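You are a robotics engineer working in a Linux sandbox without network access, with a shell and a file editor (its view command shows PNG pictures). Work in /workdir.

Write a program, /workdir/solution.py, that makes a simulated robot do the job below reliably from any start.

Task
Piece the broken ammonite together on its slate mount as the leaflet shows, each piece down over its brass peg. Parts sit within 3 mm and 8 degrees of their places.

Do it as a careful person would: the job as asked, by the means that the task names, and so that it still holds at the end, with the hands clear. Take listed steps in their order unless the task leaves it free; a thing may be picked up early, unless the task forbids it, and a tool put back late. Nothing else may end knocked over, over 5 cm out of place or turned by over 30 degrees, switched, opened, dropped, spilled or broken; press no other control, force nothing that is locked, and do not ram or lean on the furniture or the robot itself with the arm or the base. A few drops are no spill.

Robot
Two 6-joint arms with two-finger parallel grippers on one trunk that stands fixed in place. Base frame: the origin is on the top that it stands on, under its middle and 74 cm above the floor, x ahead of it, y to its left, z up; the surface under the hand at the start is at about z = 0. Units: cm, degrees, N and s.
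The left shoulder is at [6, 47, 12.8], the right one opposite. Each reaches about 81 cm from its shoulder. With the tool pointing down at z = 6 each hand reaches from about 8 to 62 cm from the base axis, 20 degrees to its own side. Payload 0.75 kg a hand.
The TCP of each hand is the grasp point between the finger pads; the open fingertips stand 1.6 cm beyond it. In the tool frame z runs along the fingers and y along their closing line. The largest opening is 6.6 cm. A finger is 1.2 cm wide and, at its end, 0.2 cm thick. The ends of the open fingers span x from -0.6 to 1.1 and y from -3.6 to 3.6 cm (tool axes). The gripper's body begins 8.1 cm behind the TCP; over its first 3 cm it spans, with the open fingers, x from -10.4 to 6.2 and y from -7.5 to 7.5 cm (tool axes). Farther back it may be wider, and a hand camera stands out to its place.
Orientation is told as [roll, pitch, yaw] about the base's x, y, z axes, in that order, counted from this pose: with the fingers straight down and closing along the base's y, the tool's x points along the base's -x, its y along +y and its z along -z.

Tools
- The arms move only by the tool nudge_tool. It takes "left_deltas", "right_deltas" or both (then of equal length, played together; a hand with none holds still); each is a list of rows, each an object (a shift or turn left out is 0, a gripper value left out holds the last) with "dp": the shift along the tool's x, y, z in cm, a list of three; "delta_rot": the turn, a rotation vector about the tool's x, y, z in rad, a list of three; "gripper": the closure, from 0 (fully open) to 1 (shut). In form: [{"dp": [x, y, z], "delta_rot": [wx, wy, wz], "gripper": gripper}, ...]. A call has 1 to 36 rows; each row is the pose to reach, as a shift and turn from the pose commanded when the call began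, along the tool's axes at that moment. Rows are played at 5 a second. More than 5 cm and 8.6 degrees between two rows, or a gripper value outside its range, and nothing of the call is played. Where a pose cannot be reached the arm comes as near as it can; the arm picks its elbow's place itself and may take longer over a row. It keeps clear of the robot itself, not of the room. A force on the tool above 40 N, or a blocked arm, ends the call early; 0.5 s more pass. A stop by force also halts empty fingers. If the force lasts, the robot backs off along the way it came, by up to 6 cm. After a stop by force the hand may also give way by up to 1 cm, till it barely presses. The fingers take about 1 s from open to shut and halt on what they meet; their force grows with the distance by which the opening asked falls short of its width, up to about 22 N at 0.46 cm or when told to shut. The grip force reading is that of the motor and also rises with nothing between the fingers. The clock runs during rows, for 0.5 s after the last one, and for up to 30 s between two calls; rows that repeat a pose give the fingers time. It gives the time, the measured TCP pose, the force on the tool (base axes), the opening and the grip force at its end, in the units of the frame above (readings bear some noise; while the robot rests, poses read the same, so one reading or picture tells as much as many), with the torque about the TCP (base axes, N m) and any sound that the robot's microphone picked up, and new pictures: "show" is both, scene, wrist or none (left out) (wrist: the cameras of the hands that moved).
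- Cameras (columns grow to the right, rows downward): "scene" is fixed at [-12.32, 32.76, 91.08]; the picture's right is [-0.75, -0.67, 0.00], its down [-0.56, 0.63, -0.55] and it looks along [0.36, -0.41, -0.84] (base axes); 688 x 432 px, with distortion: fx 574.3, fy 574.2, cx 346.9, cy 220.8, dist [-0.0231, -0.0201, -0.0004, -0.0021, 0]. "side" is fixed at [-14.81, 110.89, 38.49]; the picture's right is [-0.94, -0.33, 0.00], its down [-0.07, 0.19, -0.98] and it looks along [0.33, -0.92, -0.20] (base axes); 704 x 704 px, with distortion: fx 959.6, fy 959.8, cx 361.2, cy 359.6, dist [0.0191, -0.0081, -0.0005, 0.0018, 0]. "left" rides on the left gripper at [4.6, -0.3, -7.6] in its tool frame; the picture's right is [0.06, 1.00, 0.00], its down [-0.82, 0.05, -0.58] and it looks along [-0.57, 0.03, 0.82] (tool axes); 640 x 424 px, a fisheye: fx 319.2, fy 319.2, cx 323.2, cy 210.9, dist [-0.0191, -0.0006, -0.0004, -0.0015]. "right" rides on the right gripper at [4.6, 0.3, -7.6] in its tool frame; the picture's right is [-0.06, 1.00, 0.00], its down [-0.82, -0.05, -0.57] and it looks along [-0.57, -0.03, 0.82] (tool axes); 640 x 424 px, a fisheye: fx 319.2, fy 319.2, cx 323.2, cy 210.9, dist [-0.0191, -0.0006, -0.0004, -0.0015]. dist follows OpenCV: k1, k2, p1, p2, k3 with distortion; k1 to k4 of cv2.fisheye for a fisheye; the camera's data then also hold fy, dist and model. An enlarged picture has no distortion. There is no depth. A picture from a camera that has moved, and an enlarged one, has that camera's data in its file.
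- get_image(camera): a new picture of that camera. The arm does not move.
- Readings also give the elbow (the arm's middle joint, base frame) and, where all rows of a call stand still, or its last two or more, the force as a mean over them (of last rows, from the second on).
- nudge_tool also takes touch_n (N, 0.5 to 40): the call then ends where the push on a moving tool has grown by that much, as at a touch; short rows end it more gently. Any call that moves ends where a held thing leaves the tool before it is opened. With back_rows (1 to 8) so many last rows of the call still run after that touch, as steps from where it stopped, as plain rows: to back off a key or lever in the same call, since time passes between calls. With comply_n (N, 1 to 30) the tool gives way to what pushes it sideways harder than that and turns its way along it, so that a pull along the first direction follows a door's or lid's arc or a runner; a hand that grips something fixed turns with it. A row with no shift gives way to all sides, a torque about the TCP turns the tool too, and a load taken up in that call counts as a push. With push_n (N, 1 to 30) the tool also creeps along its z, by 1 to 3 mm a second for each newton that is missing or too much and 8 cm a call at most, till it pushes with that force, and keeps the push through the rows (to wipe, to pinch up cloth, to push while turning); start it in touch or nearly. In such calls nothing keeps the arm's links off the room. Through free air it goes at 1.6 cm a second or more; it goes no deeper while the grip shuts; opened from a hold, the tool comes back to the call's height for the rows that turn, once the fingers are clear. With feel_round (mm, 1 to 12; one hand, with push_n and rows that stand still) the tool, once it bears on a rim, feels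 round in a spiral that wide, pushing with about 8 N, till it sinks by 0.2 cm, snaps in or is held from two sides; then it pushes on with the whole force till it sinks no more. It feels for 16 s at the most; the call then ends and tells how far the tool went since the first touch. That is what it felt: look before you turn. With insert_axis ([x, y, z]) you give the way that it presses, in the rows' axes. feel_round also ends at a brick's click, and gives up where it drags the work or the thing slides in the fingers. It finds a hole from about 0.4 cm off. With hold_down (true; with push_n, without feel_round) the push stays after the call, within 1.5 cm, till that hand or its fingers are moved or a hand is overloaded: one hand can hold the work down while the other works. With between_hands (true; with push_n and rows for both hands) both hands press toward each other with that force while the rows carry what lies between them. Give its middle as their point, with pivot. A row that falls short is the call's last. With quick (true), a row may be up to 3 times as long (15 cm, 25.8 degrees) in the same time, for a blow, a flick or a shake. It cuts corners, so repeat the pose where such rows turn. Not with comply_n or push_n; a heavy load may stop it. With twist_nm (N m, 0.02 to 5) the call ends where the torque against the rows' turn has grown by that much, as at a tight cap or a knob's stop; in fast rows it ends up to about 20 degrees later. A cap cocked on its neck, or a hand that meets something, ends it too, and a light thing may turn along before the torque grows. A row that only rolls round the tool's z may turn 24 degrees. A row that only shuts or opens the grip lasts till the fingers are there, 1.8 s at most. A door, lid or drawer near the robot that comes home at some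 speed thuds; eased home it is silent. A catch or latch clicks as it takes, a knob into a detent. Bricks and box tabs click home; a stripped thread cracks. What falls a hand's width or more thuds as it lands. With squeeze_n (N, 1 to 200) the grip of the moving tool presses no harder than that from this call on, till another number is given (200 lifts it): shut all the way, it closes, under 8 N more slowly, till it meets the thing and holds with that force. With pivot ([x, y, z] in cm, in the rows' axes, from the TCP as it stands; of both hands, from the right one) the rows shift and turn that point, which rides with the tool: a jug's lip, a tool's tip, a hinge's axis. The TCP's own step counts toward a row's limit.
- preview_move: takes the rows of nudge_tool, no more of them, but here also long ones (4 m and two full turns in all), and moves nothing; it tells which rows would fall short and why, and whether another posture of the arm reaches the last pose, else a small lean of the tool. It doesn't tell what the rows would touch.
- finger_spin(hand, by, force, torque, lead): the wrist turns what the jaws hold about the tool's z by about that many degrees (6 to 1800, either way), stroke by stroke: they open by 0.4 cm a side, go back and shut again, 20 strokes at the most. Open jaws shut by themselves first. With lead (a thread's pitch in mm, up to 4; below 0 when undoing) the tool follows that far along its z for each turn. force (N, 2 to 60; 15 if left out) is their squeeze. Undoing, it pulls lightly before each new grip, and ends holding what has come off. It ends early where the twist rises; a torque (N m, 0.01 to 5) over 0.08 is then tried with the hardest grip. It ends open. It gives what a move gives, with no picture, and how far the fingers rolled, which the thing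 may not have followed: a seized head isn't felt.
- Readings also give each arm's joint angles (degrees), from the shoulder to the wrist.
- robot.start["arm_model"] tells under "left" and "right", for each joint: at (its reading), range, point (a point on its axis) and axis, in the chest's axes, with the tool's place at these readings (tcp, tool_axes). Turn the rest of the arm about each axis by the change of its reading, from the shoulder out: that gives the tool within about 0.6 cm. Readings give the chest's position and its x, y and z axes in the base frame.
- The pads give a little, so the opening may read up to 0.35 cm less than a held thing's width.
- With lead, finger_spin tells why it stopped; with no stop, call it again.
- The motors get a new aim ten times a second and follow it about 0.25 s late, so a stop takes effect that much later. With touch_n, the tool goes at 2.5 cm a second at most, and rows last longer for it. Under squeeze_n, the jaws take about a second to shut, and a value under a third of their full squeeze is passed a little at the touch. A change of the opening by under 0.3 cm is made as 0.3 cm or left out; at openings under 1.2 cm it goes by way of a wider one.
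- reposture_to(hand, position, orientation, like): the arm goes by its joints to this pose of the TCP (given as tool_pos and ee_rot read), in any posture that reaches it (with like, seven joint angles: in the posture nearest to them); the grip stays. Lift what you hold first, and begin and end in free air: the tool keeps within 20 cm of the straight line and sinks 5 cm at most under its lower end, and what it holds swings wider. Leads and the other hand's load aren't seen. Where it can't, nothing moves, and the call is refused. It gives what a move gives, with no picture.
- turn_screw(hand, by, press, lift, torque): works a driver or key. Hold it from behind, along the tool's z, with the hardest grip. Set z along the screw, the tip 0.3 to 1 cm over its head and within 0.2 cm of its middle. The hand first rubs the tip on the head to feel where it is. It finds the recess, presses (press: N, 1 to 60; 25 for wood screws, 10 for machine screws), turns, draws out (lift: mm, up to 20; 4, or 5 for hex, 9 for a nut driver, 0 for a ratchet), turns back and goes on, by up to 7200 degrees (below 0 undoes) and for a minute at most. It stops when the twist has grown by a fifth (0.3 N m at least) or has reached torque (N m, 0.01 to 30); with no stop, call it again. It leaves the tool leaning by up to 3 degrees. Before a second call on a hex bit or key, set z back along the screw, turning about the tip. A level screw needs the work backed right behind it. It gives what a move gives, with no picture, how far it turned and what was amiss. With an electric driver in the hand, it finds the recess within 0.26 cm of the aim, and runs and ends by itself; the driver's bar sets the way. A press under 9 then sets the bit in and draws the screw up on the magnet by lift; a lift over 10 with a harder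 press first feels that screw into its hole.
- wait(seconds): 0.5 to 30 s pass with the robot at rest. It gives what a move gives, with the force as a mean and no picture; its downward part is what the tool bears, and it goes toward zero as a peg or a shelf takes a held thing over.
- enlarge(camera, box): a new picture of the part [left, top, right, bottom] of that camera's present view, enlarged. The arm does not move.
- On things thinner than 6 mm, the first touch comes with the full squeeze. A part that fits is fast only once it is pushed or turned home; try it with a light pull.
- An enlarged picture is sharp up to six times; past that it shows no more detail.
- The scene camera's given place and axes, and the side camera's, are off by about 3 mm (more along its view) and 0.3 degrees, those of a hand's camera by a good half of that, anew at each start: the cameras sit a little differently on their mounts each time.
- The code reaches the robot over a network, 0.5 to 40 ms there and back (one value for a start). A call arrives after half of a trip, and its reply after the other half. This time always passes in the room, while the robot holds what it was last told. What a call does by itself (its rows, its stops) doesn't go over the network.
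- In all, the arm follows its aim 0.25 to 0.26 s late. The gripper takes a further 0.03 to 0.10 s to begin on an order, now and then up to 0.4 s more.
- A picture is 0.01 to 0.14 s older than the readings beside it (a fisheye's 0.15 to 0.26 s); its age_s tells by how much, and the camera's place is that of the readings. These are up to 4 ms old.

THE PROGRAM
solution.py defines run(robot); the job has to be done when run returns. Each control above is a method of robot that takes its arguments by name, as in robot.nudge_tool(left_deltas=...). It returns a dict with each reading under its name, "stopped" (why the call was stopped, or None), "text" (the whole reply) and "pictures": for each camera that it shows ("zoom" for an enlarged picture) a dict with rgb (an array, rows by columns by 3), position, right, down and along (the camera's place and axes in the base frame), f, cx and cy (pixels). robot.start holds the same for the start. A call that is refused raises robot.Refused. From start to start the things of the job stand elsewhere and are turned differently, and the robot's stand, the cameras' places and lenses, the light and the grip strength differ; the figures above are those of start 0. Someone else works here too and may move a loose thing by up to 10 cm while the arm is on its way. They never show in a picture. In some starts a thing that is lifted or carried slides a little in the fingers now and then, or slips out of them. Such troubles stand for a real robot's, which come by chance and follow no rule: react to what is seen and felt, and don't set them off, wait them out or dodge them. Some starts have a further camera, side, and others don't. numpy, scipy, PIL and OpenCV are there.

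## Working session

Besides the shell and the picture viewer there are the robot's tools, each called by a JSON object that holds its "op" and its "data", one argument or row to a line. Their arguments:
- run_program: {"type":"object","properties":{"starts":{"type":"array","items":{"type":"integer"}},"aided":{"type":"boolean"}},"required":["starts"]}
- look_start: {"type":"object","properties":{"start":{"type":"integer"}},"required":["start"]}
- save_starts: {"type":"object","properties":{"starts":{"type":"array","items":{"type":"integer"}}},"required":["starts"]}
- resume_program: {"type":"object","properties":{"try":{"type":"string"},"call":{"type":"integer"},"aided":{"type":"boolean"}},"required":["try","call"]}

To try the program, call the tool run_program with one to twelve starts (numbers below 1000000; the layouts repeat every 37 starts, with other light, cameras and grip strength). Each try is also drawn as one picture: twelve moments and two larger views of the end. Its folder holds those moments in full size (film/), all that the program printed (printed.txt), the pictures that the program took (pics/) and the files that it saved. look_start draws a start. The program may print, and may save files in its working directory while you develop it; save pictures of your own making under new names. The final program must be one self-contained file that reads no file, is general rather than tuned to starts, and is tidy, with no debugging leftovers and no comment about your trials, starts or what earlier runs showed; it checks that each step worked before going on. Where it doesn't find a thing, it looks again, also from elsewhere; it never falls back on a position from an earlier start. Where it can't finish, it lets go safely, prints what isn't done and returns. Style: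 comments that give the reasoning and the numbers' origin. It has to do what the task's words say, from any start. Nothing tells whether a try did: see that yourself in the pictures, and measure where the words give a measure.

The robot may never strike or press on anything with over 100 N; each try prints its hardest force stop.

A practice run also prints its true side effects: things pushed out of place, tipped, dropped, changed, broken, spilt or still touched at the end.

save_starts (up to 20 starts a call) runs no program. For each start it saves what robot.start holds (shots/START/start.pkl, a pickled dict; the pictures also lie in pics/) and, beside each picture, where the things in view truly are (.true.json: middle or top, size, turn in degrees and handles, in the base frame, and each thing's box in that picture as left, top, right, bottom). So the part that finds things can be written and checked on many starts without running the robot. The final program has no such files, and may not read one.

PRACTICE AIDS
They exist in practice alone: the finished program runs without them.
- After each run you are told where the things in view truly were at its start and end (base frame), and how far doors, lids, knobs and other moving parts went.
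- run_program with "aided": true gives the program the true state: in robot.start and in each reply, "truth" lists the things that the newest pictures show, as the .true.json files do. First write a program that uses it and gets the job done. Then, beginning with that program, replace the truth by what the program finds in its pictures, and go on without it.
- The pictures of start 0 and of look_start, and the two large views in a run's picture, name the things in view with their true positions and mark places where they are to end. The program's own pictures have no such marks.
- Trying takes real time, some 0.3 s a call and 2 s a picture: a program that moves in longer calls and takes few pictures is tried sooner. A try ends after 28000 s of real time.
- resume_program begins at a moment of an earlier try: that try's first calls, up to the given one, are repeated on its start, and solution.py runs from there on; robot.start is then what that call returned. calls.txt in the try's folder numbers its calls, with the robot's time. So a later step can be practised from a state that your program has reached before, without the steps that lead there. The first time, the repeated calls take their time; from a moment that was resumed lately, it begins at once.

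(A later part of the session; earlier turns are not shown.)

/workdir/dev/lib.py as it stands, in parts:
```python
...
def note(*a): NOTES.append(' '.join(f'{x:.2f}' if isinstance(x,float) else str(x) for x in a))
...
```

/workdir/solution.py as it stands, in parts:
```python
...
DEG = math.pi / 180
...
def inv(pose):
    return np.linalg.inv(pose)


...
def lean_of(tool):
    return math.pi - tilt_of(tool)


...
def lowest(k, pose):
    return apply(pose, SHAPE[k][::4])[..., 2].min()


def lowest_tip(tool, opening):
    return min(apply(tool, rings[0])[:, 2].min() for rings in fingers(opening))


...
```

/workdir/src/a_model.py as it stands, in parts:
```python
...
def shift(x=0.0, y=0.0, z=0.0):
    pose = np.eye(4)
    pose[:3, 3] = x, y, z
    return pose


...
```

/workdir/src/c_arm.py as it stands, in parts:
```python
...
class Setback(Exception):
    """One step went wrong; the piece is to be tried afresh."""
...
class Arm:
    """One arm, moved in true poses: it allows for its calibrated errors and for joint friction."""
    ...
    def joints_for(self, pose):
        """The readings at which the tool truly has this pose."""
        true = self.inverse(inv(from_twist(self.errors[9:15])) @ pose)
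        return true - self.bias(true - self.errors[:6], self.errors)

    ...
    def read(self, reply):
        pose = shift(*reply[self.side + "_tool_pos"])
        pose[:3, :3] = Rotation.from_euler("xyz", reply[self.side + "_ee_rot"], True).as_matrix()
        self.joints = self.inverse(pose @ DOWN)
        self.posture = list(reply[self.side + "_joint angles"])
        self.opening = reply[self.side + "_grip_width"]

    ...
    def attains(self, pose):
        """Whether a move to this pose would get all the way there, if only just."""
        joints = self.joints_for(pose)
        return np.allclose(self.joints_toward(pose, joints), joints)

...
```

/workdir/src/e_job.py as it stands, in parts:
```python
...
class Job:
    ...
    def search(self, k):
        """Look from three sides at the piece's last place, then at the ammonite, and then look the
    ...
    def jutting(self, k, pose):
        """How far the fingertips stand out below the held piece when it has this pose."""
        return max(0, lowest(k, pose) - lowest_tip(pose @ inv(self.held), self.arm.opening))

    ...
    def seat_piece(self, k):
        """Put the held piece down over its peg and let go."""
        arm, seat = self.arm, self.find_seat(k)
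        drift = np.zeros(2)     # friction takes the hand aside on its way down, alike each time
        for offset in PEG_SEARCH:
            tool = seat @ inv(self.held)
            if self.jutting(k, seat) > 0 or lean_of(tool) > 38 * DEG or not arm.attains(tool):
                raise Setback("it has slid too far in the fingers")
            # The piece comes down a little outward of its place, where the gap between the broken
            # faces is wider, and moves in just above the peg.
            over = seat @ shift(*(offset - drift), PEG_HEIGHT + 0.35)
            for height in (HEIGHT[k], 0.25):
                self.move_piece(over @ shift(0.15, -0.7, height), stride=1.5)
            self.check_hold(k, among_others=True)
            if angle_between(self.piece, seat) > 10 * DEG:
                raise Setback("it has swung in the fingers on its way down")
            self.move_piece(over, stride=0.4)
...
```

```bash
cd /workdir && grep -n -A22 "def attains\|def reaches\|def joints_for" src/c_arm.py | head -90; cat dev/rec.py; grep -n '#DEV' src/*.py | cut -c1-220
```

```text
83:    def joints_for(self, pose):
84-        """The readings at which the tool truly has this pose."""
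85-        true = self.inverse(inv(from_twist(self.errors[9:15])) @ pose)
86-        return true - self.bias(true - self.errors[:6], self.errors)
87-
88-    @property
89-    def pose(self):
90-        return self.true_pose(self.joints, self.errors)
91-
92:    def reaches(self, *poses):
93-        """Whether the poses lie within the joints' ranges by a safe margin, with the elbow still
94-        well bent, and the last joint gets from one to the next without going the long way round."""
95-        rolls = []
96-        for pose in poses:
97-            _, shoulder, elbow, twist, bend, roll = self.joints_for(pose) / DEG
98-            if not (shoulder < 76 and 24 < elbow < 155 and abs(twist) < 80 and 20 < bend < 120
99-                    and abs(roll) < 165):
100-                return False
101-            rolls.append(roll)
102-        return max(rolls) - min(rolls) < 180
103-
104-    def read(self, reply):
105-        pose = shift(*reply[self.side + "_tool_pos"])
106-        pose[:3, :3] = Rotation.from_euler("xyz", reply[self.side + "_ee_rot"], True).as_matrix()
107-        self.joints = self.inverse(pose @ DOWN)
108-        self.posture = list(reply[self.side + "_joint angles"])
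109-        self.opening = reply[self.side + "_grip_width"]
110-
111-    def reposture(self, pose):
112-        """Go to a pose by the robot's own planning.  Afterwards the command is known exactly."""
113-        command = self.forward(self.joints_for(pose))
114-        angles = Rotation.from_matrix((command @ DOWN)[:3, :3]).as_euler("xyz", True)
--
150:    def attains(self, pose):
151-        """Whether a move to this pose would get all the way there, if only just."""
152-        joints = self.joints_for(pose)
153-        return np.allclose(self.joints_toward(pose, joints), joints)
154-
155-    def lag_scale(self, joints):
156-        reach = norm((self.forward(joints)[:3, 3] - self.shoulder)[:2])
157-        return np.array([1, reach / 50, 1, 1, 1, 1])
158-
159-    def aim(self, joints):
160-        """The command that brings the joints to these angles, going their present ways."""
161-        lag = self.lag[self.rising, range(6)] + self.extra_lag
162-        return self.forward(joints + lag * self.lag_scale(joints))
163-
164-    def move(self, *goals, stride=3.5, free=True):
165-        """Go straight from goal to goal.  In `free` air, the lag seen at the end is learned."""
166-        commands, joints = [self.command], self.joints
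167-        run_up = np.zeros(6)
168-        for start, end in zip((self.pose,) + goals, goals):
169-            for pose in line(start, end, stride, 8 * DEG):
170-                step = self.joints_toward(pose, joints) - joints
171-                reversing = (abs(step) > 0.03 * DEG) & ((step > 0) != self.rising)
172-                if reversing.any():     # take up their friction first, so that all start together

# ---- dev wrapper
import pickle as _pickle, time as _time, traceback as _tb
np.set_printoptions(precision=2,suppress=True,linewidth=190)
_LOG=[]; _TXT=[]
def note(*a):
    _TXT.append(f'[{len(_LOG)-1}] '+' '.join(f'{x:.2f}' if isinstance(x,float) else str(x) for x in a))
def keep(name,**kw): _LOG[-1][3].setdefault(name,[]).append(kw)
class _Rec:
    def __init__(s,robot):
        s.robot=robot; s.start=robot.start; s.Refused=robot.Refused; s.last=robot.start; s.add('start',{},robot.start)
    def add(s,n,kw,r):
        d=dict(r); d['pictures']={c:{k:v for k,v in p.items() if k!='rgb'} for c,p in (r.get('pictures') or {}).items()}
        _LOG.append((n,kw,d,{})); s.last=r
        if r.get('stopped'): note('STOPPED',r['stopped'])
        for key in r:
            if 'sound' in key or 'heard' in key: note('SOUND',key,r[key])
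    def __getattr__(s,n):
        def f(**kw):
            r=getattr(s.robot,n)(**kw); s.add(n,kw,r); return r
        return f
_look=Arm.look
def _look2(self,*a,**k):
    v=_look(self,*a,**k); keep('view',pose=v.pose,tool=self.pose,opening=self.opening,side=self.side,joints=self.joints,errors=self.errors); v.index=len(_LOG)-1; return v
Arm.look=_look2
_run=run
def run(robot):
    t=_time.process_time()
    try: _run(_Rec(robot))
    except BaseException: note(_tb.format_exc()); raise
    finally:
        _pickle.dump(_LOG,open('log.pkl','wb')); open('notes.txt','w').write('\n'.join(_TXT)+'\n')
        print('calls',len(_LOG),'pics',sum(len(l[2]['pictures']) for l in _LOG),'cpu',round(_time.process_time()-t))
src/c_arm.py:186:            if miss > 1.2: note('ARRIVAL', miss)  #DEV
src/d_plan.py:245:        self.cost = best[0]  #DEV
src/e_job.py:129:            note('calibrated', arm.side, len(sightings), misfit, self.mount[:2, 3], yaw_of(self.mount) / DEG, arm.errors / UNKNOWNS)  #DEV
src/e_job.py:187:            note('survey', self.arm.side, sure, *[f'{k}:{m[:3, 3]}' for k, m in sorted(places.items())])  #DEV
src/e_job.py:212:            note('on top?', float(merit), float(bare_merit), on_top[:3, 3], self.astray(k, on_top))  #DEV
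src/e_job.py:219:        note('sight', k, float(merit), pose[:3, 3], 'tilt', tilt_of(pose) / DEG, 'roll', math.atan2(pose[2, 1], pose[2, 2]) / DEG, 'moved', apart(k, pose, last))  #DEV
src/e_job.py:220:        keep('held', k=k, pose=pose)  #DEV
src/e_job.py:244:            note('PLAN', k, step.arm.side, 'lean', lean_of(expected @ step.tool) / DEG, 'opening', step.opening, *(['seat'] if step.place is None else [step.place[:3, 3], 'tilt', tilt_of(step.place) / DE
src/e_job.py:266:        s0, expected = share, self.piece  #DEV
src/e_job.py:279:        note('in hand', self.arm.opening, to_twist(inv(expected) @ pose) / spread_of(1, 1), float(s0), float(share))  #DEV
src/e_job.py:280:        keep('held', k=k, pose=pose)  #DEV
src/e_job.py:289:        note('sits', k, to_twist(inv(seat) @ pose) / spread_of(1, 1), float(share))  #DEV
src/e_job.py:290:        keep('sits', k=k, pose=pose, seat=seat)  #DEV
src/e_job.py:301:            note('inspect', k, bare, own.sum())  #DEV
src/e_job.py:331:        note('at grasp', (inv(tool) @ arm.pose)[:3, 3], arm.opening, 'short', (inv(arm.pose) @ lying @ MIDDLE[k])[2, 3] - FINGERTIP)  #DEV
src/e_job.py:371:        note('laid', to_twist(inv(place) @ self.piece) / spread_of(1, 1), (self.piece - place)[2, 3])  #DEV
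src/e_job.py:413:            note('mount', fit.hits, fit.expected, to_twist(inv(seat) @ fit.pose @ SEAT[k]) / spread_of(1, 1))  #DEV
src/e_job.py:439:                note('over', to_twist(inv(seat) @ self.piece) / spread_of(1, 1))  #DEV
src/e_job.py:446:            note('down', to_twist(inv(seat) @ self.piece) / spread_of(1, 1))  #DEV
src/e_job.py:452:                    note('pushed on', to_twist(inv(seat) @ self.piece) / spread_of(1, 1))  #DEV
src/e_job.py:458:            note('BLOCKED')  #DEV
src/e_job.py:521:                note('SETBACK', what, setback)  #DEV
```

```bash
cd /workdir && cp solution.py dev/solution_24of24.py && cp -r src dev/src_v7
python - <<'E'
p='src/e_job.py';s=open(p).read()
s=s.replace("""            tool = seat @ inv(self.held)
            if self.jutting""","""            tool = seat @ inv(self.held)
            note('SEATCHECK', k, 'jut', lowest(k, seat) - lowest_tip(tool, arm.opening), 'lean', lean_of(tool) / DEG, arm.attains(tool), arm.joints_for(tool) / DEG)  #DEV
            if self.jutting""")
open(p,'w').write(s)
E
./build.sh dev; sed -n 125,154p src/c_arm.py
```

```text
1662 solution.py
                    for twist in twists]
            reply = self.robot.nudge_tool(**{self.side + "_deltas": rows})
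            self.read(reply)
            self.command = batch[-1]
            if reply["stopped"] or "out of reach" in reply["text"]:
                self.command, self.interrupted = self.aim(self.joints), True
                raise Setback(f"the {self.side} arm stopped: {reply['stopped'] or 'out of reach'}")

    def joints_toward(self, pose, before):
        """The joints for a pose on the way.  The tool stays as much nearer to the shoulder as keeps
        the elbow bent by 20 degrees, and turns only as far as keeps the wrist off its stops."""
        pose = pose.copy()
        shoulder = apply(from_twist(self.errors[9:15]), self.shoulder)
        longest = self.links[:2].sum() * math.cos((20 * DEG + self.errors[2] + self.errors[7]) / 2)
        for _ in range(4):
            wrist = pose[:3, 3] - self.links[2] * pose[:3, 2] - shoulder
            excess = max(0.0, norm(wrist[:2]) - math.sqrt(longest ** 2 - wrist[2] ** 2))
            joints = self.joints_for(shift(*-excess * wrist[:2] / norm(wrist[:2])) @ pose)
            joints[5] = before[5] + math.remainder(joints[5] - before[5], 2 * math.pi)
            if (abs(joints) <= JOINT_STOPS).all():
                break
            joints = np.clip(joints, -JOINT_STOPS, JOINT_STOPS)
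            pose[:3, :3] = self.true_pose(joints, self.errors)[:3, :3]
        return joints

    def attains(self, pose):
        """Whether a move to this pose would get all the way there, if only just."""
        joints = self.joints_for(pose)
        return np.allclose(self.joints_toward(pose, joints), joints)
```

{"op": "run_program", "data": {
  "starts": [1012,1009,1002,1019],
  "aided": true
}}

```text
start 1012: the program ran to its end; ended at 762 s after 370 calls; force stops 0; side effects: none; picture: runs/031_start1012/film.png
truly, at the start (base frame, cm): slate mount middle [31.9, -5.6, 1.8], turned 4.0 degrees; ammonite piece middle [48.1, -39.3, 2.5], turned 85.0 degrees; ammonite piece middle [39.7, 26.3, 2.7], turned 8.0 degrees; ammonite piece middle [26.1, 18.3, 2.5], turned -112.0 degrees; ammonite piece middle [26.4, -25.6, 2.4], turned 160.0 degrees; ammonite piece middle [34.5, -35.1, 2.2], turned 80.0 degrees; ammonite piece middle [44.9, 16.0, 2.1], turned 96.0 degrees; ammonite piece middle [25.7, -39.7, 2.0], turned -30.0 degrees; ammonite piece middle [27.1, 28.6, 1.9], turned 158.0 degrees; ammonite piece middle [34.4, 17.2, 1.8], turned -77.0 degrees; ammonite leaflet middle [59.9, 0.3, 13.3], turned -95.0 degrees; fossil board middle [33.6, 22.1, 0.4], turned -92.0 degrees; fossil board middle [33.5, -33.5, 0.4], turned -90.0 degrees
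truly, at the end (base frame, cm): slate mount middle [31.9, -5.5, 1.8], turned 3.0 degrees; ammonite piece middle [36.7, -11.0, 3.6], turned -138.0 degrees; ammonite piece middle [28.9, -12.6, 3.5], turned 170.0 degrees; ammonite piece middle [23.7, -8.0, 3.3], turned 118.0 degrees; ammonite piece middle [23.9, -1.6, 3.2], turned 65.0 degrees; ammonite piece middle [28.7, 1.7, 3.0], turned 14.0 degrees; ammonite piece middle [33.5, 0.1, 2.9], turned -38.0 degrees; ammonite piece middle [35.2, -4.1, 2.8], turned -89.0 degrees; ammonite piece middle [33.0, -7.7, 2.7], turned -141.0 degrees; ammonite piece middle [29.4, -8.2, 2.6], turned 165.0 degrees; duster middle [29.7, -59.6, 2.3], its own corners [[35.3, -58.7, 0.1], [30.0, -68.4, 0.8], [25.6, -68.2, 0.1], [31.3, -48.8, 0.9]], 19% lying open; fossil board middle [33.5, -33.5, 0.4], turned -90.0 degrees; fossil board middle [33.6, 22.1, 0.4], turned -92.0 degrees
piece 8: it has slid too far in the fingers
All nine pieces sit on their pegs.
calls 371 pics 115 cpu 38

start 1009: the program ran to its end; ended at 899 s after 429 calls; force stops 0; side effects: none; picture: runs/031_start1009/film.png
truly, at the start (base frame, cm): slate mount middle [28.6, -8.4, 1.8], turned 2.0 degrees; ammonite piece middle [39.3, -40.9, 2.8], turned 6.0 degrees; ammonite piece middle [39.3, 26.0, 2.7], turned 10.0 degrees; ammonite piece middle [27.3, 18.7, 2.5], turned 72.0 degrees; ammonite piece middle [21.6, -28.1, 2.4], turned -31.0 degrees; ammonite piece middle [32.1, -29.7, 2.2], turned 160.0 degrees; ammonite piece middle [40.8, 13.3, 2.1], turned 10.0 degrees; ammonite piece middle [25.8, -39.7, 2.0], turned -30.0 degrees; ammonite piece middle [28.5, 28.7, 1.9], turned -87.0 degrees; ammonite piece middle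 [44.2, 7.1, 1.0], turned 8.0 degrees; fossil board middle [33.5, 21.5, 0.4], turned -90.0 degrees; fossil board middle [33.5, -33.5, 0.4], turned -90.0 degrees; ammonite leaflet middle [62.2, -4.9, 13.3], turned -88.0 degrees
truly, at the end (base frame, cm): slate mount middle [28.6, -8.4, 1.8], turned 2.0 degrees; ammonite piece middle [33.1, -14.0, 3.6], turned -140.0 degrees; ammonite piece middle [25.5, -15.3, 3.5], turned 168.0 degrees; ammonite piece middle [20.3, -10.6, 3.3], turned 116.0 degrees; ammonite piece middle [20.8, -4.2, 3.2], turned 64.0 degrees; ammonite piece middle [25.6, -1.0, 3.0], turned 12.0 degrees; ammonite piece middle [30.4, -2.7, 2.9], turned -41.0 degrees; ammonite piece middle [31.9, -7.1, 2.8], turned -92.0 degrees; ammonite piece middle [29.7, -10.6, 2.7], turned -144.0 degrees; ammonite piece middle [25.9, -10.9, 2.6], turned 166.0 degrees; duster middle [29.7, -59.6, 2.3], its own corners [[35.3, -58.7, 0.1], [30.1, -68.4, 0.8], [25.6, -68.2, 0.1], [31.3, -48.8, 0.9]], 19% lying open; fossil board middle [33.5, -33.5, 0.4], turned -90.0 degrees; fossil board middle [33.5, 21.5, 0.4], turned -90.0 degrees
piece 2: it has slid too far in the fingers
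All nine pieces sit on their pegs.
calls 430 pics 130 cpu 46

start 1002: the program ran to its end; ended at 882 s after 411 calls; force stops 0; side effects: none; picture: runs/031_start1002/film.png
truly, at the start (base frame, cm): slate mount middle [34.4, -5.0, 1.8], turned -90.0 degrees; ammonite piece middle [45.2, -38.9, 2.8], turned 169.0 degrees; ammonite piece middle [36.1, 27.8, 2.7], turned 133.0 degrees; ammonite piece middle [26.1, 17.4, 2.5], turned -110.0 degrees; ammonite piece middle [21.1, -24.8, 2.4], turned 130.0 degrees; ammonite piece middle [36.4, -23.1, 2.2], turned 16.0 degrees; ammonite piece middle [44.1, 14.3, 2.1], turned 138.0 degrees; ammonite piece middle [25.8, -38.9, 2.0], turned -27.0 degrees; ammonite piece middle [26.7, 27.7, 1.9], turned 160.0 degrees; ammonite piece middle [33.6, 15.5, 1.8], turned 60.0 degrees; fossil board middle [33.5, 21.5, 0.4], turned -90.0 degrees; ammonite leaflet middle [62.2, 1.0, 13.3], turned -89.0 degrees; fossil board middle [33.3, -32.3, 0.4], turned -87.0 degrees
truly, at the end (base frame, cm): slate mount middle [34.4, -5.0, 1.8], turned -90.0 degrees; ammonite piece middle [28.6, -9.5, 3.6], turned 127.0 degrees; ammonite piece middle [27.6, -1.6, 3.5], turned 76.0 degrees; ammonite piece middle [32.5, 3.4, 3.3], turned 23.0 degrees; ammonite piece middle [38.8, 2.6, 3.2], turned -28.0 degrees; ammonite piece middle [41.8, -2.3, 3.0], turned -79.0 degrees; ammonite piece middle [40.0, -7.1, 2.9], turned -132.0 degrees; ammonite piece middle [35.5, -8.5, 2.8], turned 176.0 degrees; ammonite piece middle [32.2, -6.0, 2.7], turned 124.0 degrees; ammonite piece middle [31.9, -2.3, 2.6], turned 72.0 degrees; duster middle [29.7, -59.6, 2.3], its own corners [[35.3, -58.7, 0.1], [30.0, -68.4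, 0.8], [25.6, -68.2, 0.1], [31.3, -48.8, 0.9]], 19% lying open; fossil board middle [33.3, -32.3, 0.4], turned -87.0 degrees; fossil board middle [33.5, 21.5, 0.4], turned -90.0 degrees
piece 2: it has slid too far in the fingers
All nine pieces sit on their pegs.
calls 412 pics 126 cpu 74

start 1019: the program ran to its end; ended at 727 s after 352 calls; force stops 0; side effects: none; picture: runs/031_start1019/film.png
truly, at the start (base frame, cm): slate mount middle [33.1, -5.6, 1.8], turned -88.0 degrees; ammonite piece middle [44.8, -37.0, 2.8], turned 27.0 degrees; ammonite piece middle [45.6, 27.6, 2.7], turned 110.0 degrees; ammonite piece middle [26.1, 17.4, 2.5], turned -110.0 degrees; ammonite piece middle [22.2, -27.6, 2.4], turned -99.0 degrees; ammonite piece middle [44.6, -26.5, 2.2], turned -115.0 degrees; ammonite piece middle [44.9, 16.9, 2.1], turned 43.0 degrees; ammonite piece middle [25.8, -39.7, 2.0], turned -30.0 degrees; ammonite piece middle [36.7, 14.4, 1.9], turned -106.0 degrees; ammonite piece middle [34.9, 21.6, 1.8], turned 69.0 degrees; fossil board middle [33.5, 21.5, 0.4], turned -90.0 degrees; ammonite leaflet middle [62.1, -9.1, 13.3], turned -90.0 degrees; fossil board middle [33.5, -33.5, 0.4], turned -90.0 degrees
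truly, at the end (base frame, cm): slate mount middle [33.1, -5.6, 1.8], turned -88.0 degrees; ammonite piece middle [27.5, -10.2, 3.6], turned 130.0 degrees; ammonite piece middle [26.1, -2.5, 3.5], turned 78.0 degrees; ammonite piece middle [30.8, 2.7, 3.3], turned 26.0 degrees; ammonite piece middle [37.2, 2.3, 3.2], turned -25.0 degrees; ammonite piece middle [40.4, -2.5, 3.0], turned -77.0 degrees; ammonite piece middle [38.8, -7.3, 2.9], turned -129.0 degrees; ammonite piece middle [34.4, -8.9, 2.8], turned 178.0 degrees; ammonite piece middle [31.0, -6.7, 2.7], turned 126.0 degrees; ammonite piece middle [30.5, -2.9, 2.6], turned 74.0 degrees; duster middle [29.7, -59.6, 2.3], its own corners [[35.3, -58.7, 0.1], [30.1, -68.4, 0.8], [25.6, -68.2, 0.1], [31.3, -48.8, 0.9]], 19% lying open; fossil board middle [33.5, -33.5, 0.4], turned -90.0 degrees; fossil board middle [33.5, 21.5, 0.4], turned -90.0 degrees
All nine pieces sit on their pegs.
calls 353 pics 109 cpu 42
```

```bash
cd /workdir && for s in 1012 1009 1002; do echo == $s; grep -B11 "SETBACK" runs/031_start$s/notes.txt | cut -c1-170; done; echo; cat runs/031*/notes.txt | grep SEATCHECK | sort -k3,3n -s | cut -c1-110 | head -24
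```

```text
== 1012
[273] in hand 3.74 [ 0.02 -0.07 -0.01  0.32 -0.04 -0.47] 0.79 0.86
[276] in hand 3.76 [-0.01 -0.01  0.02 -0.04 -0.   -0.11] 0.87 0.87
[278] laid [ 0.12  0.03  0.06  0.16 -0.18  0.02] 0.06
[283] PLAN 7 right lean 11.74 opening 5.82 seat
[288] sight 7 0.85 [41.91  0.09  1.74] tilt 1.28 roll 1.28 moved 0.16
[291] at grasp [-0.26 -0.12  0.71] 5.79 short -1.42
[293] in hand 3.70 [-0.04 -0.09 -0.07 -0.48  0.1  -3.13] 0.33 0.94
[295] in hand 3.70 [ 0.   -0.    0.   -0.1   0.01 -0.  ] 0.92 0.92
[297] in hand 3.70 [ 0.01 -0.   -0.02 -0.13 -0.07  0.05] 0.90 0.90
[297] mount 48 52 [ 0.   -0.01 -0.03 -0.03  0.01  0.08]
[297] SEATCHECK 7 jut 0.09 lean 11.23 True [49.08 33.78 87.04 13.48 66.52 60.69]
[297] SETBACK piece 8 it has slid too far in the fingers
== 1009
[124] in hand 2.21 [-0.03 -0.05 -0.07  0.15  0.09 -0.17] 0.97 0.97
[128] in hand 2.21 [-0.    0.01 -0.01  0.05  0.14 -0.14] 0.96 0.96
[130] laid [-0.09  0.11  0.35  0.5  -0.09 -0.06] 0.35
[135] PLAN 1 right lean 0.43 opening 4.29 seat
[141] sight 1 0.98 [38.36 -0.23  1.6 ] tilt 0.04 roll 0.02 moved 0.30
[144] at grasp [-0.09 -0.01  0.36] 4.30 short -0.83
[146] in hand 2.26 [-0.02 -0.08 -0.    0.18  0.04 -0.6 ] 0.92 0.92
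[148] in hand 2.26 [-0.   -0.    0.01  0.03  0.12 -0.24] 0.95 0.95
[151] in hand 2.26 [ 0.   -0.01 -0.    0.04 -0.12 -0.44] 1.00 1.00
[151] mount 128 128 [-0.03 -0.01 -0.03  0.17  0.02 -0.  ]
[151] SEATCHECK 1 jut 0.04 lean 0.58 True [55.88 35.09 83.9  -0.56 63.28 28.63]
[151] SETBACK piece 2 it has slid too far in the fingers
== 1002
[93] in hand 2.23 [ 0.    0.01 -0.   -0.03  0.02 -0.02] 0.93 0.93
[93] mount 117 118 [-0.   -0.01  0.01  0.04  0.06  0.03]
[93] SEATCHECK 1 jut -0.22 lean 11.89 True [-64.23  57.45  44.31   1.56  67.22  -4.19]
[96] in hand 2.23 [ 0.   -0.   -0.   -0.04 -0.02  0.02] 0.98 0.98
[97] over [ 0.11  0.32  1.47 -0.19 -0.22  0.42]
[98] over [-0.17  0.13  1.55 -0.76  0.21  0.3 ]
[99] over [-0.05 -0.01  1.58 -1.56 -0.15  0.45]
[100] down [ 0.13 -0.01  0.67 -1.49 -0.85  0.52]
[101] in hand 2.23 [-0.18 -0.06  0.14 -3.78  3.43 -0.41] 0.72 0.81
[101] BLOCKED
[102] SEATCHECK 1 jut 0.02 lean 15.41 True [-65.83  55.48  48.83   6.84  62.01  -7.72]
[102] SETBACK piece 2 it has slid too far in the fingers

[64] SEATCHECK 0 jut -0.37 lean 0.80 True [-62.61  60.23  38.2    1.13  83.17  47.52]
[100] SEATCHECK 0 jut -0.15 lean 0.60 True [59.87 30.64 90.76  0.24 60.58 88.11]
[64] SEATCHECK 0 jut -0.29 lean 12.24 True [-71.16  63.8   32.56  11.62  76.47 128.36]
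[64] SEATCHECK 0 jut -0.49 lean 0.24 True [-64.15  58.46  41.3   -0.59  79.85  47.16]
[93] SEATCHECK 1 jut -0.22 lean 11.89 True [-64.23  57.45  44.31   1.56  67.22  -4.19]
[102] SEATCHECK 1 jut 0.02 lean 15.41 True [-65.83  55.48  48.83   6.84  62.01  -7.72]
[131] SEATCHECK 1 jut -0.18 lean 12.04 True [-64.25  57.23  44.83   1.69  66.78  -3.34]
[140] SEATCHECK 1 jut -0.18 lean 12.07 True [-64.27  57.2   44.87   1.74  66.75  -3.36]
[151] SEATCHECK 1 jut 0.04 lean 0.58 True [55.88 35.09 83.9  -0.56 63.28 28.63]
[181] SEATCHECK 1 jut -0.61 lean 0.21 True [55.64 34.27 83.85  0.26 64.47 31.32]
[109] SEATCHECK 1 jut -0.55 lean 12.14 True [51.52 49.19 59.01  7.45 84.91 27.38]
[89] SEATCHECK 1 jut -0.45 lean 5.52 True [-65.59  63.58  31.72   0.41  79.09  -2.43]
[167] SEATCHECK 2 jut -0.33 lean 0.54 True [51.02 42.86 69.74  2.79 68.01 65.84]
[206] SEATCHECK 2 jut -0.34 lean 0.33 True [ 55.9   42.11  70.99   0.16  69.13 -23.46]
[215] SEATCHECK 2 jut -0.27 lean 1.69 True [ 55.67  41.39  72.35   0.79  67.27 -24.47]
[137] SEATCHECK 2 jut -0.44 lean 0.30 True [ 54.15  50.    56.83   2.2   75.02 -26.27]
[117] SEATCHECK 2 jut -0.29 lean 0.53 True [54.29 42.29 71.44 -5.06 68.11 64.47]
[124] SEATCHECK 2 jut -0.28 lean 0.64 True [54.34 42.28 71.46 -5.18 68.08 64.34]
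[215] SEATCHECK 3 jut -0.52 lean 1.08 True [47.68 50.86 55.01  3.92 74.77  9.87]
[244] SEATCHECK 3 jut -0.21 lean 0.19 True [-63.51  57.92  42.35   0.27  80.54 163.92]
[165] SEATCHECK 3 jut -0.28 lean 0.48 True [-59.97  56.16  46.23   2.19  77.7  -13.91]
[173] SEATCHECK 3 jut -0.41 lean 0.30 True [51.41 50.18 57.14 -4.8  74.46 10.3 ]
[253] SEATCHECK 4 jut -0.35 lean 6.43 True [ 48.37  58.66  40.99   7.4   75.76 -41.4 ]
[264] SEATCHECK 4 jut -0.31 lean 6.66 True [ 48.31  58.56  41.26   7.58  75.44 -41.47]
```

```bash
cd /workdir && ls runs/030_start1012/pics | grep png | tr '\n' ' ' | cut -c1-1500; cat dev/mont.py
```

```text
000_left.png 000_right.png 000_scene.png 000_side.png 005_right.png 008_right.png 011_right.png 014_right.png 016_right.png 019_right.png 022_right.png 028_left.png 031_left.png 034_left.png 037_left.png 039_left.png 042_left.png 045_left.png 051_right.png 053_right.png 056_right.png 058_right.png 061_right.png 064_right.png 068_left.png 070_left.png 073_left.png 075_left.png 081_left.png 083_left.png 086_left.png 089_left.png 095_left.png 102_left.png 105_left.png 107_left.png 112_left.png 116_left.png 128_right.png 130_right.png 136_right.png 138_right.png 140_right.png 154_right.png 156_right.png 159_right.png 161_right.png 163_right.png 169_right.png 171_right.png 173_right.png 176_right.png 183_right.png 197_right.png 200_right.png 202_right.png 204_right.png 206_right.png 212_right.png 214_right.png 216_right.png 229_right.png 231_right.png 234_right.png 236_right.png 238_right.png 243_right.png 245_right.png 247_right.png 260_right.png 263_right.png 265_right.png 267_right.png 269_right.png 274_right.png 276_right.png 279_right.png 282_right.png 285_right.png 289_right.png 292_right.png 298_right.png 301_right.png 303_right.png 308_right.png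 310_right.png 312_right.png 315_right.png 320_right.png 327_right.png 330_left.png 332_left.png 337_left.png 339_left.png 342_left.png 345_left.png 349_left.png 355_left.png 358_right.png 360_right.png 366_right.png 368_right.png 371_right.png 374_right.png 379_right.png 384_right.png 390_right.png 396_right.png 398_right.png 400_r
import sys, cv2, numpy as np
def mont(ims, cols, out, scale=1.0, labels=None):
    ims=[cv2.imread(i) if isinstance(i,str) else i for i in ims]
    ims=[cv2.resize(i,None,fx=scale,fy=scale,interpolation=cv2.INTER_AREA if scale<1 else cv2.INTER_CUBIC) for i in ims]
    h=max(i.shape[0] for i in ims); w=max(i.shape[1] for i in ims)
    rows=(len(ims)+cols-1)//cols
    M=np.zeros((rows*h,cols*w,3),np.uint8)
    for k,i in enumerate(ims):
        r,c=divmod(k,cols); M[r*h:r*h+i.shape[0],c*w:c*w+i.shape[1]]=i
        if labels: cv2.putText(M,str(labels[k]),(c*w+3,r*h+14),0,0.5,(0,255,255),1)
    cv2.imwrite(out,M)
if __name__=='__main__':
    out,cols,scale=sys.argv[1],int(sys.argv[2]),float(sys.argv[3])
    fs=sys.argv[4:]
    mont(fs,cols,out,scale,[f[-28:] for f in fs])
```

```bash
cd /workdir && python - <<'E'
import glob,re,numpy as np
rows=[]
for f in sorted(glob.glob('runs/02[4-8]*/notes.txt')+glob.glob('runs/031*/notes.txt')):
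    k=side=None
    for l in open(f):
        m=re.search(r'PLAN (\d) (\w+) lean ([\d.]+)',l)
        if m:k,side,lean=int(m[1]),m[2],float(m[3])
        m=re.search(r'at grasp \[(.*?)\]',l)
        if m: rows.append((f[5:-10],k,side,lean,*map(float,m[1].split())))
z=np.array([r[6] for r in rows]);print(len(z),np.percentile(z,[1,5,25,50,75,90,95,99,100]).round(2))
for s in('left','right'):
    zz=np.array([r[6] for r in rows if r[2]==s]);print(s,np.percentile(zz,[5,25,50,75,90,95,99]).round(2))
for r in rows:
    if r[6]>0.42:print(r)
print()
for r in rows:
    if r[0] in('031_start1012','031_start1009'):print(r)
E
sed -n 155,225p src/c_arm.py
```

```text
554 [-1.33 -0.65 -0.08 -0.01  0.05  0.11  0.17  0.4   0.71]
left [-0.49 -0.08 -0.02  0.03  0.11  0.16  0.24]
right [-0.83 -0.07  0.    0.05  0.12  0.22  0.47]
('024_start174', 3, 'right', 0.21, 0.19, 0.11, 0.49)
('027_start194', 1, 'right', 0.0, 0.14, 0.09, 0.44)
('027_start195', 1, 'right', 0.0, -0.01, 0.12, 0.46)
('028_start196', 4, 'left', 6.1, -0.13, 0.07, 0.43)
('028_start198', 5, 'right', 0.24, -0.01, -0.24, 0.64)
('031_start1012', 7, 'right', 11.74, -0.26, -0.12, 0.71)

('031_start1009', 0, 'left', 3.51, -0.22, -0.15, 0.31)
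('031_start1009', 0, 'right', 1.32, -0.02, -0.07, 0.01)
('031_start1009', 1, 'left', 1.35, 0.03, 0.03, -0.06)
('031_start1009', 1, 'right', 0.43, -0.09, -0.01, 0.36)
('031_start1009', 1, 'right', 0.0, 0.19, 0.16, -0.23)
('031_start1009', 2, 'right', 3.75, 0.02, -0.04, 0.04)
('031_start1009', 3, 'left', 1.57, 0.03, -0.08, 0.09)
('031_start1009', 4, 'right', 1.76, 0.03, 0.01, -0.05)
('031_start1009', 5, 'right', 3.8, -0.09, 0.08, 0.01)
('031_start1009', 6, 'left', 12.85, -0.04, 0.06, 0.0)
('031_start1009', 7, 'left', 5.4, -0.01, 0.08, 0.06)
('031_start1009', 7, 'right', 0.41, -0.01, 0.03, -0.05)
('031_start1009', 8, 'right', 0.47, 0.0, -0.02, -0.02)
('031_start1012', 0, 'left', 10.48, 0.03, 0.06, -0.01)
('031_start1012', 1, 'left', 4.61, -0.06, 0.0, -0.03)
('031_start1012', 1, 'right', 11.88, 0.25, 0.07, -0.16)
('031_start1012', 2, 'right', 3.03, 0.02, 0.12, 0.04)
('031_start1012', 3, 'left', 2.5, -0.04, 0.07, 0.15)
('031_start1012', 4, 'right', 3.71, 0.04, -0.05, 0.05)
('031_start1012', 5, 'right', 0.04, -0.06, -0.03, 0.01)
('031_start1012', 6, 'left', 9.64, 0.07, -0.04, -0.1)
('031_start1012', 7, 'left', 5.5, 0.03, -0.01, -0.05)
('031_start1012', 7, 'right', 11.74, -0.26, -0.12, 0.71)
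('031_start1012', 7, 'right', 12.08, 0.01, -0.06, 0.0)
('031_start1012', 8, 'right', 13.39, 0.03, 0.08, -0.32)
    def lag_scale(self, joints):
        reach = norm((self.forward(joints)[:3, 3] - self.shoulder)[:2])
        return np.array([1, reach / 50, 1, 1, 1, 1])

    def aim(self, joints):
        """The command that brings the joints to these angles, going their present ways."""
        lag = self.lag[self.rising, range(6)] + self.extra_lag
        return self.forward(joints + lag * self.lag_scale(joints))

    def move(self, *goals, stride=3.5, free=True):
        """Go straight from goal to goal.  In `free` air, the lag seen at the end is learned."""
        commands, joints = [self.command], self.joints
        run_up = np.zeros(6)
        for start, end in zip((self.pose,) + goals, goals):
            for pose in line(start, end, stride, 8 * DEG):
                step = self.joints_toward(pose, joints) - joints
                reversing = (abs(step) > 0.03 * DEG) & ((step > 0) != self.rising)
                if reversing.any():     # take up their friction first, so that all start together
                    self.rising = self.rising ^ reversing
                    commands += line(commands[-1], self.aim(joints), 4.5)
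                parts = math.ceil(abs(step).max() / (10 * DEG) + 1e-9)  # a stretched elbow whips
                for _ in range(parts):
                    joints = joints + step / parts
                    commands += line(commands[-1], self.aim(joints), 4.8)
                run_up = run_up * ~reversing + abs(step)
        # The soft arm swings on after a sudden stop, so the last step is eased out.
        last = to_twist(inv(commands[-2]) @ commands.pop())
        self.play(commands[1:] + [commands[-1] @ from_twist(part * last)
                                  for part in (0.55, 0.85, 1, 1, 1)])
        if free:
            miss = norm((self.forward(self.joints) - self.forward(joints))[:3, 3])
            if miss > 1.2: note('ARRIVAL', miss)  #DEV
            if miss > 3:    # friction accounts for half of that at the most
                self.interrupted = True
                raise Setback(f"the {self.side} arm is held up by something")
            way = self.rising, range(6)
            seen = (self.inverse(self.command) - self.joints) / self.lag_scale(joints)
            seen = np.clip(seen, JOINT_LAG[way] - 2 * DEG, JOINT_LAG[way] + 2 * DEG)
            self.lag[way] += 0.3 * (seen - self.lag[way]) * (run_up > DEG)
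            self.extra_lag = seen - self.lag[way]

    def trim(self, point, error):
        """Shift a point near the tool sideways by a small error.  The wrist alone does it: with
        its short lever it sticks and slips in steps a third as long as the arm's."""
        local = apply(inv(self.pose), point)
        nudges = 1e-4 * np.eye(6)[3:5]
        slopes = [apply(self.true_pose(self.joints + nudge, self.errors), local) - point
                  for nudge in nudges]
        amounts = np.linalg.solve(np.array(slopes)[:, :2].T, error[:2])
        self.move(self.true_pose(self.joints + amounts @ nudges, self.errors))

    def grip(self, opening):
        self.play([self.command] * 3, gripper=float(np.clip(1 - opening / FULL_OPENING, 0, 1)))

    def look(self):
        """A view from the hand's camera, with the fingers masked out."""
        view = View(self.robot.get_image(camera=self.side)["pictures"][self.side])
        view.pose = self.camera_pose(self.joints, self.errors)
        return view.without([apply(self.pose, rings) for rings in fingers(self.opening)], 6)

    def calibrate(self, sightings, mount, mount_spread):
        """Fit the arm's errors and the mount's place to sightings (joints, camera pose, MountFit).

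        Gives the mount's pose and the worst sighting's misfit in standard deviations.
        """
        floor = np.diag(spread_of(0.03, 0.08) ** 2)     # what this model of the arm leaves over
        weights = [inv(np.linalg.cholesky(inv(fit.information + np.eye(6)) + floor))
                   for _, _, fit in sightings]

        def misfits(values):
            placed = mount @ level_pose(values[0], values[1], 0, values[2])
```

```bash
cd /workdir && python - <<'E'
p='src/e_job.py';s=open(p).read()
old=s[s.index("            if self.jutting(k, seat) > 0 or"):s.index("            # The piece comes down a little outward")]
new='''            # Fingertips that touched the ground at the grip are about flush with the underside.
            # Where they land first, the piece drops the last millimetre down its peg by itself.
            if self.jutting(k, seat) > 0.15 or lean_of(tool) > 38 * DEG or not arm.attains(tool):
                raise Setback("it sits too deep or too far askew in the fingers")
'''
open(p,'w').write(s.replace(old,new))
E
cat > dev/exp7.py <<'E'

# ---- exp7: every grip goes down until the fingertips touch the ground
_move7 = Arm.move
def _deep(self, *goals, stride=3.5, free=True):
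    import sys
    f = sys._getframe(1)
    if f.f_code.co_name == 'pick' and stride == 1 and not free:
        L = f.f_locals
        gap = lowest_tip(goals[0], L['step'].opening) - lowest(L['k'], L['lying'])
        goals = (goals[0] @ shift(z=gap + 0.15),)
    return _move7(self, *goals, stride=stride, free=free)
Arm.move = _deep
E
./build.sh dev dev/exp7.py
```

```text
1676 solution.py
```

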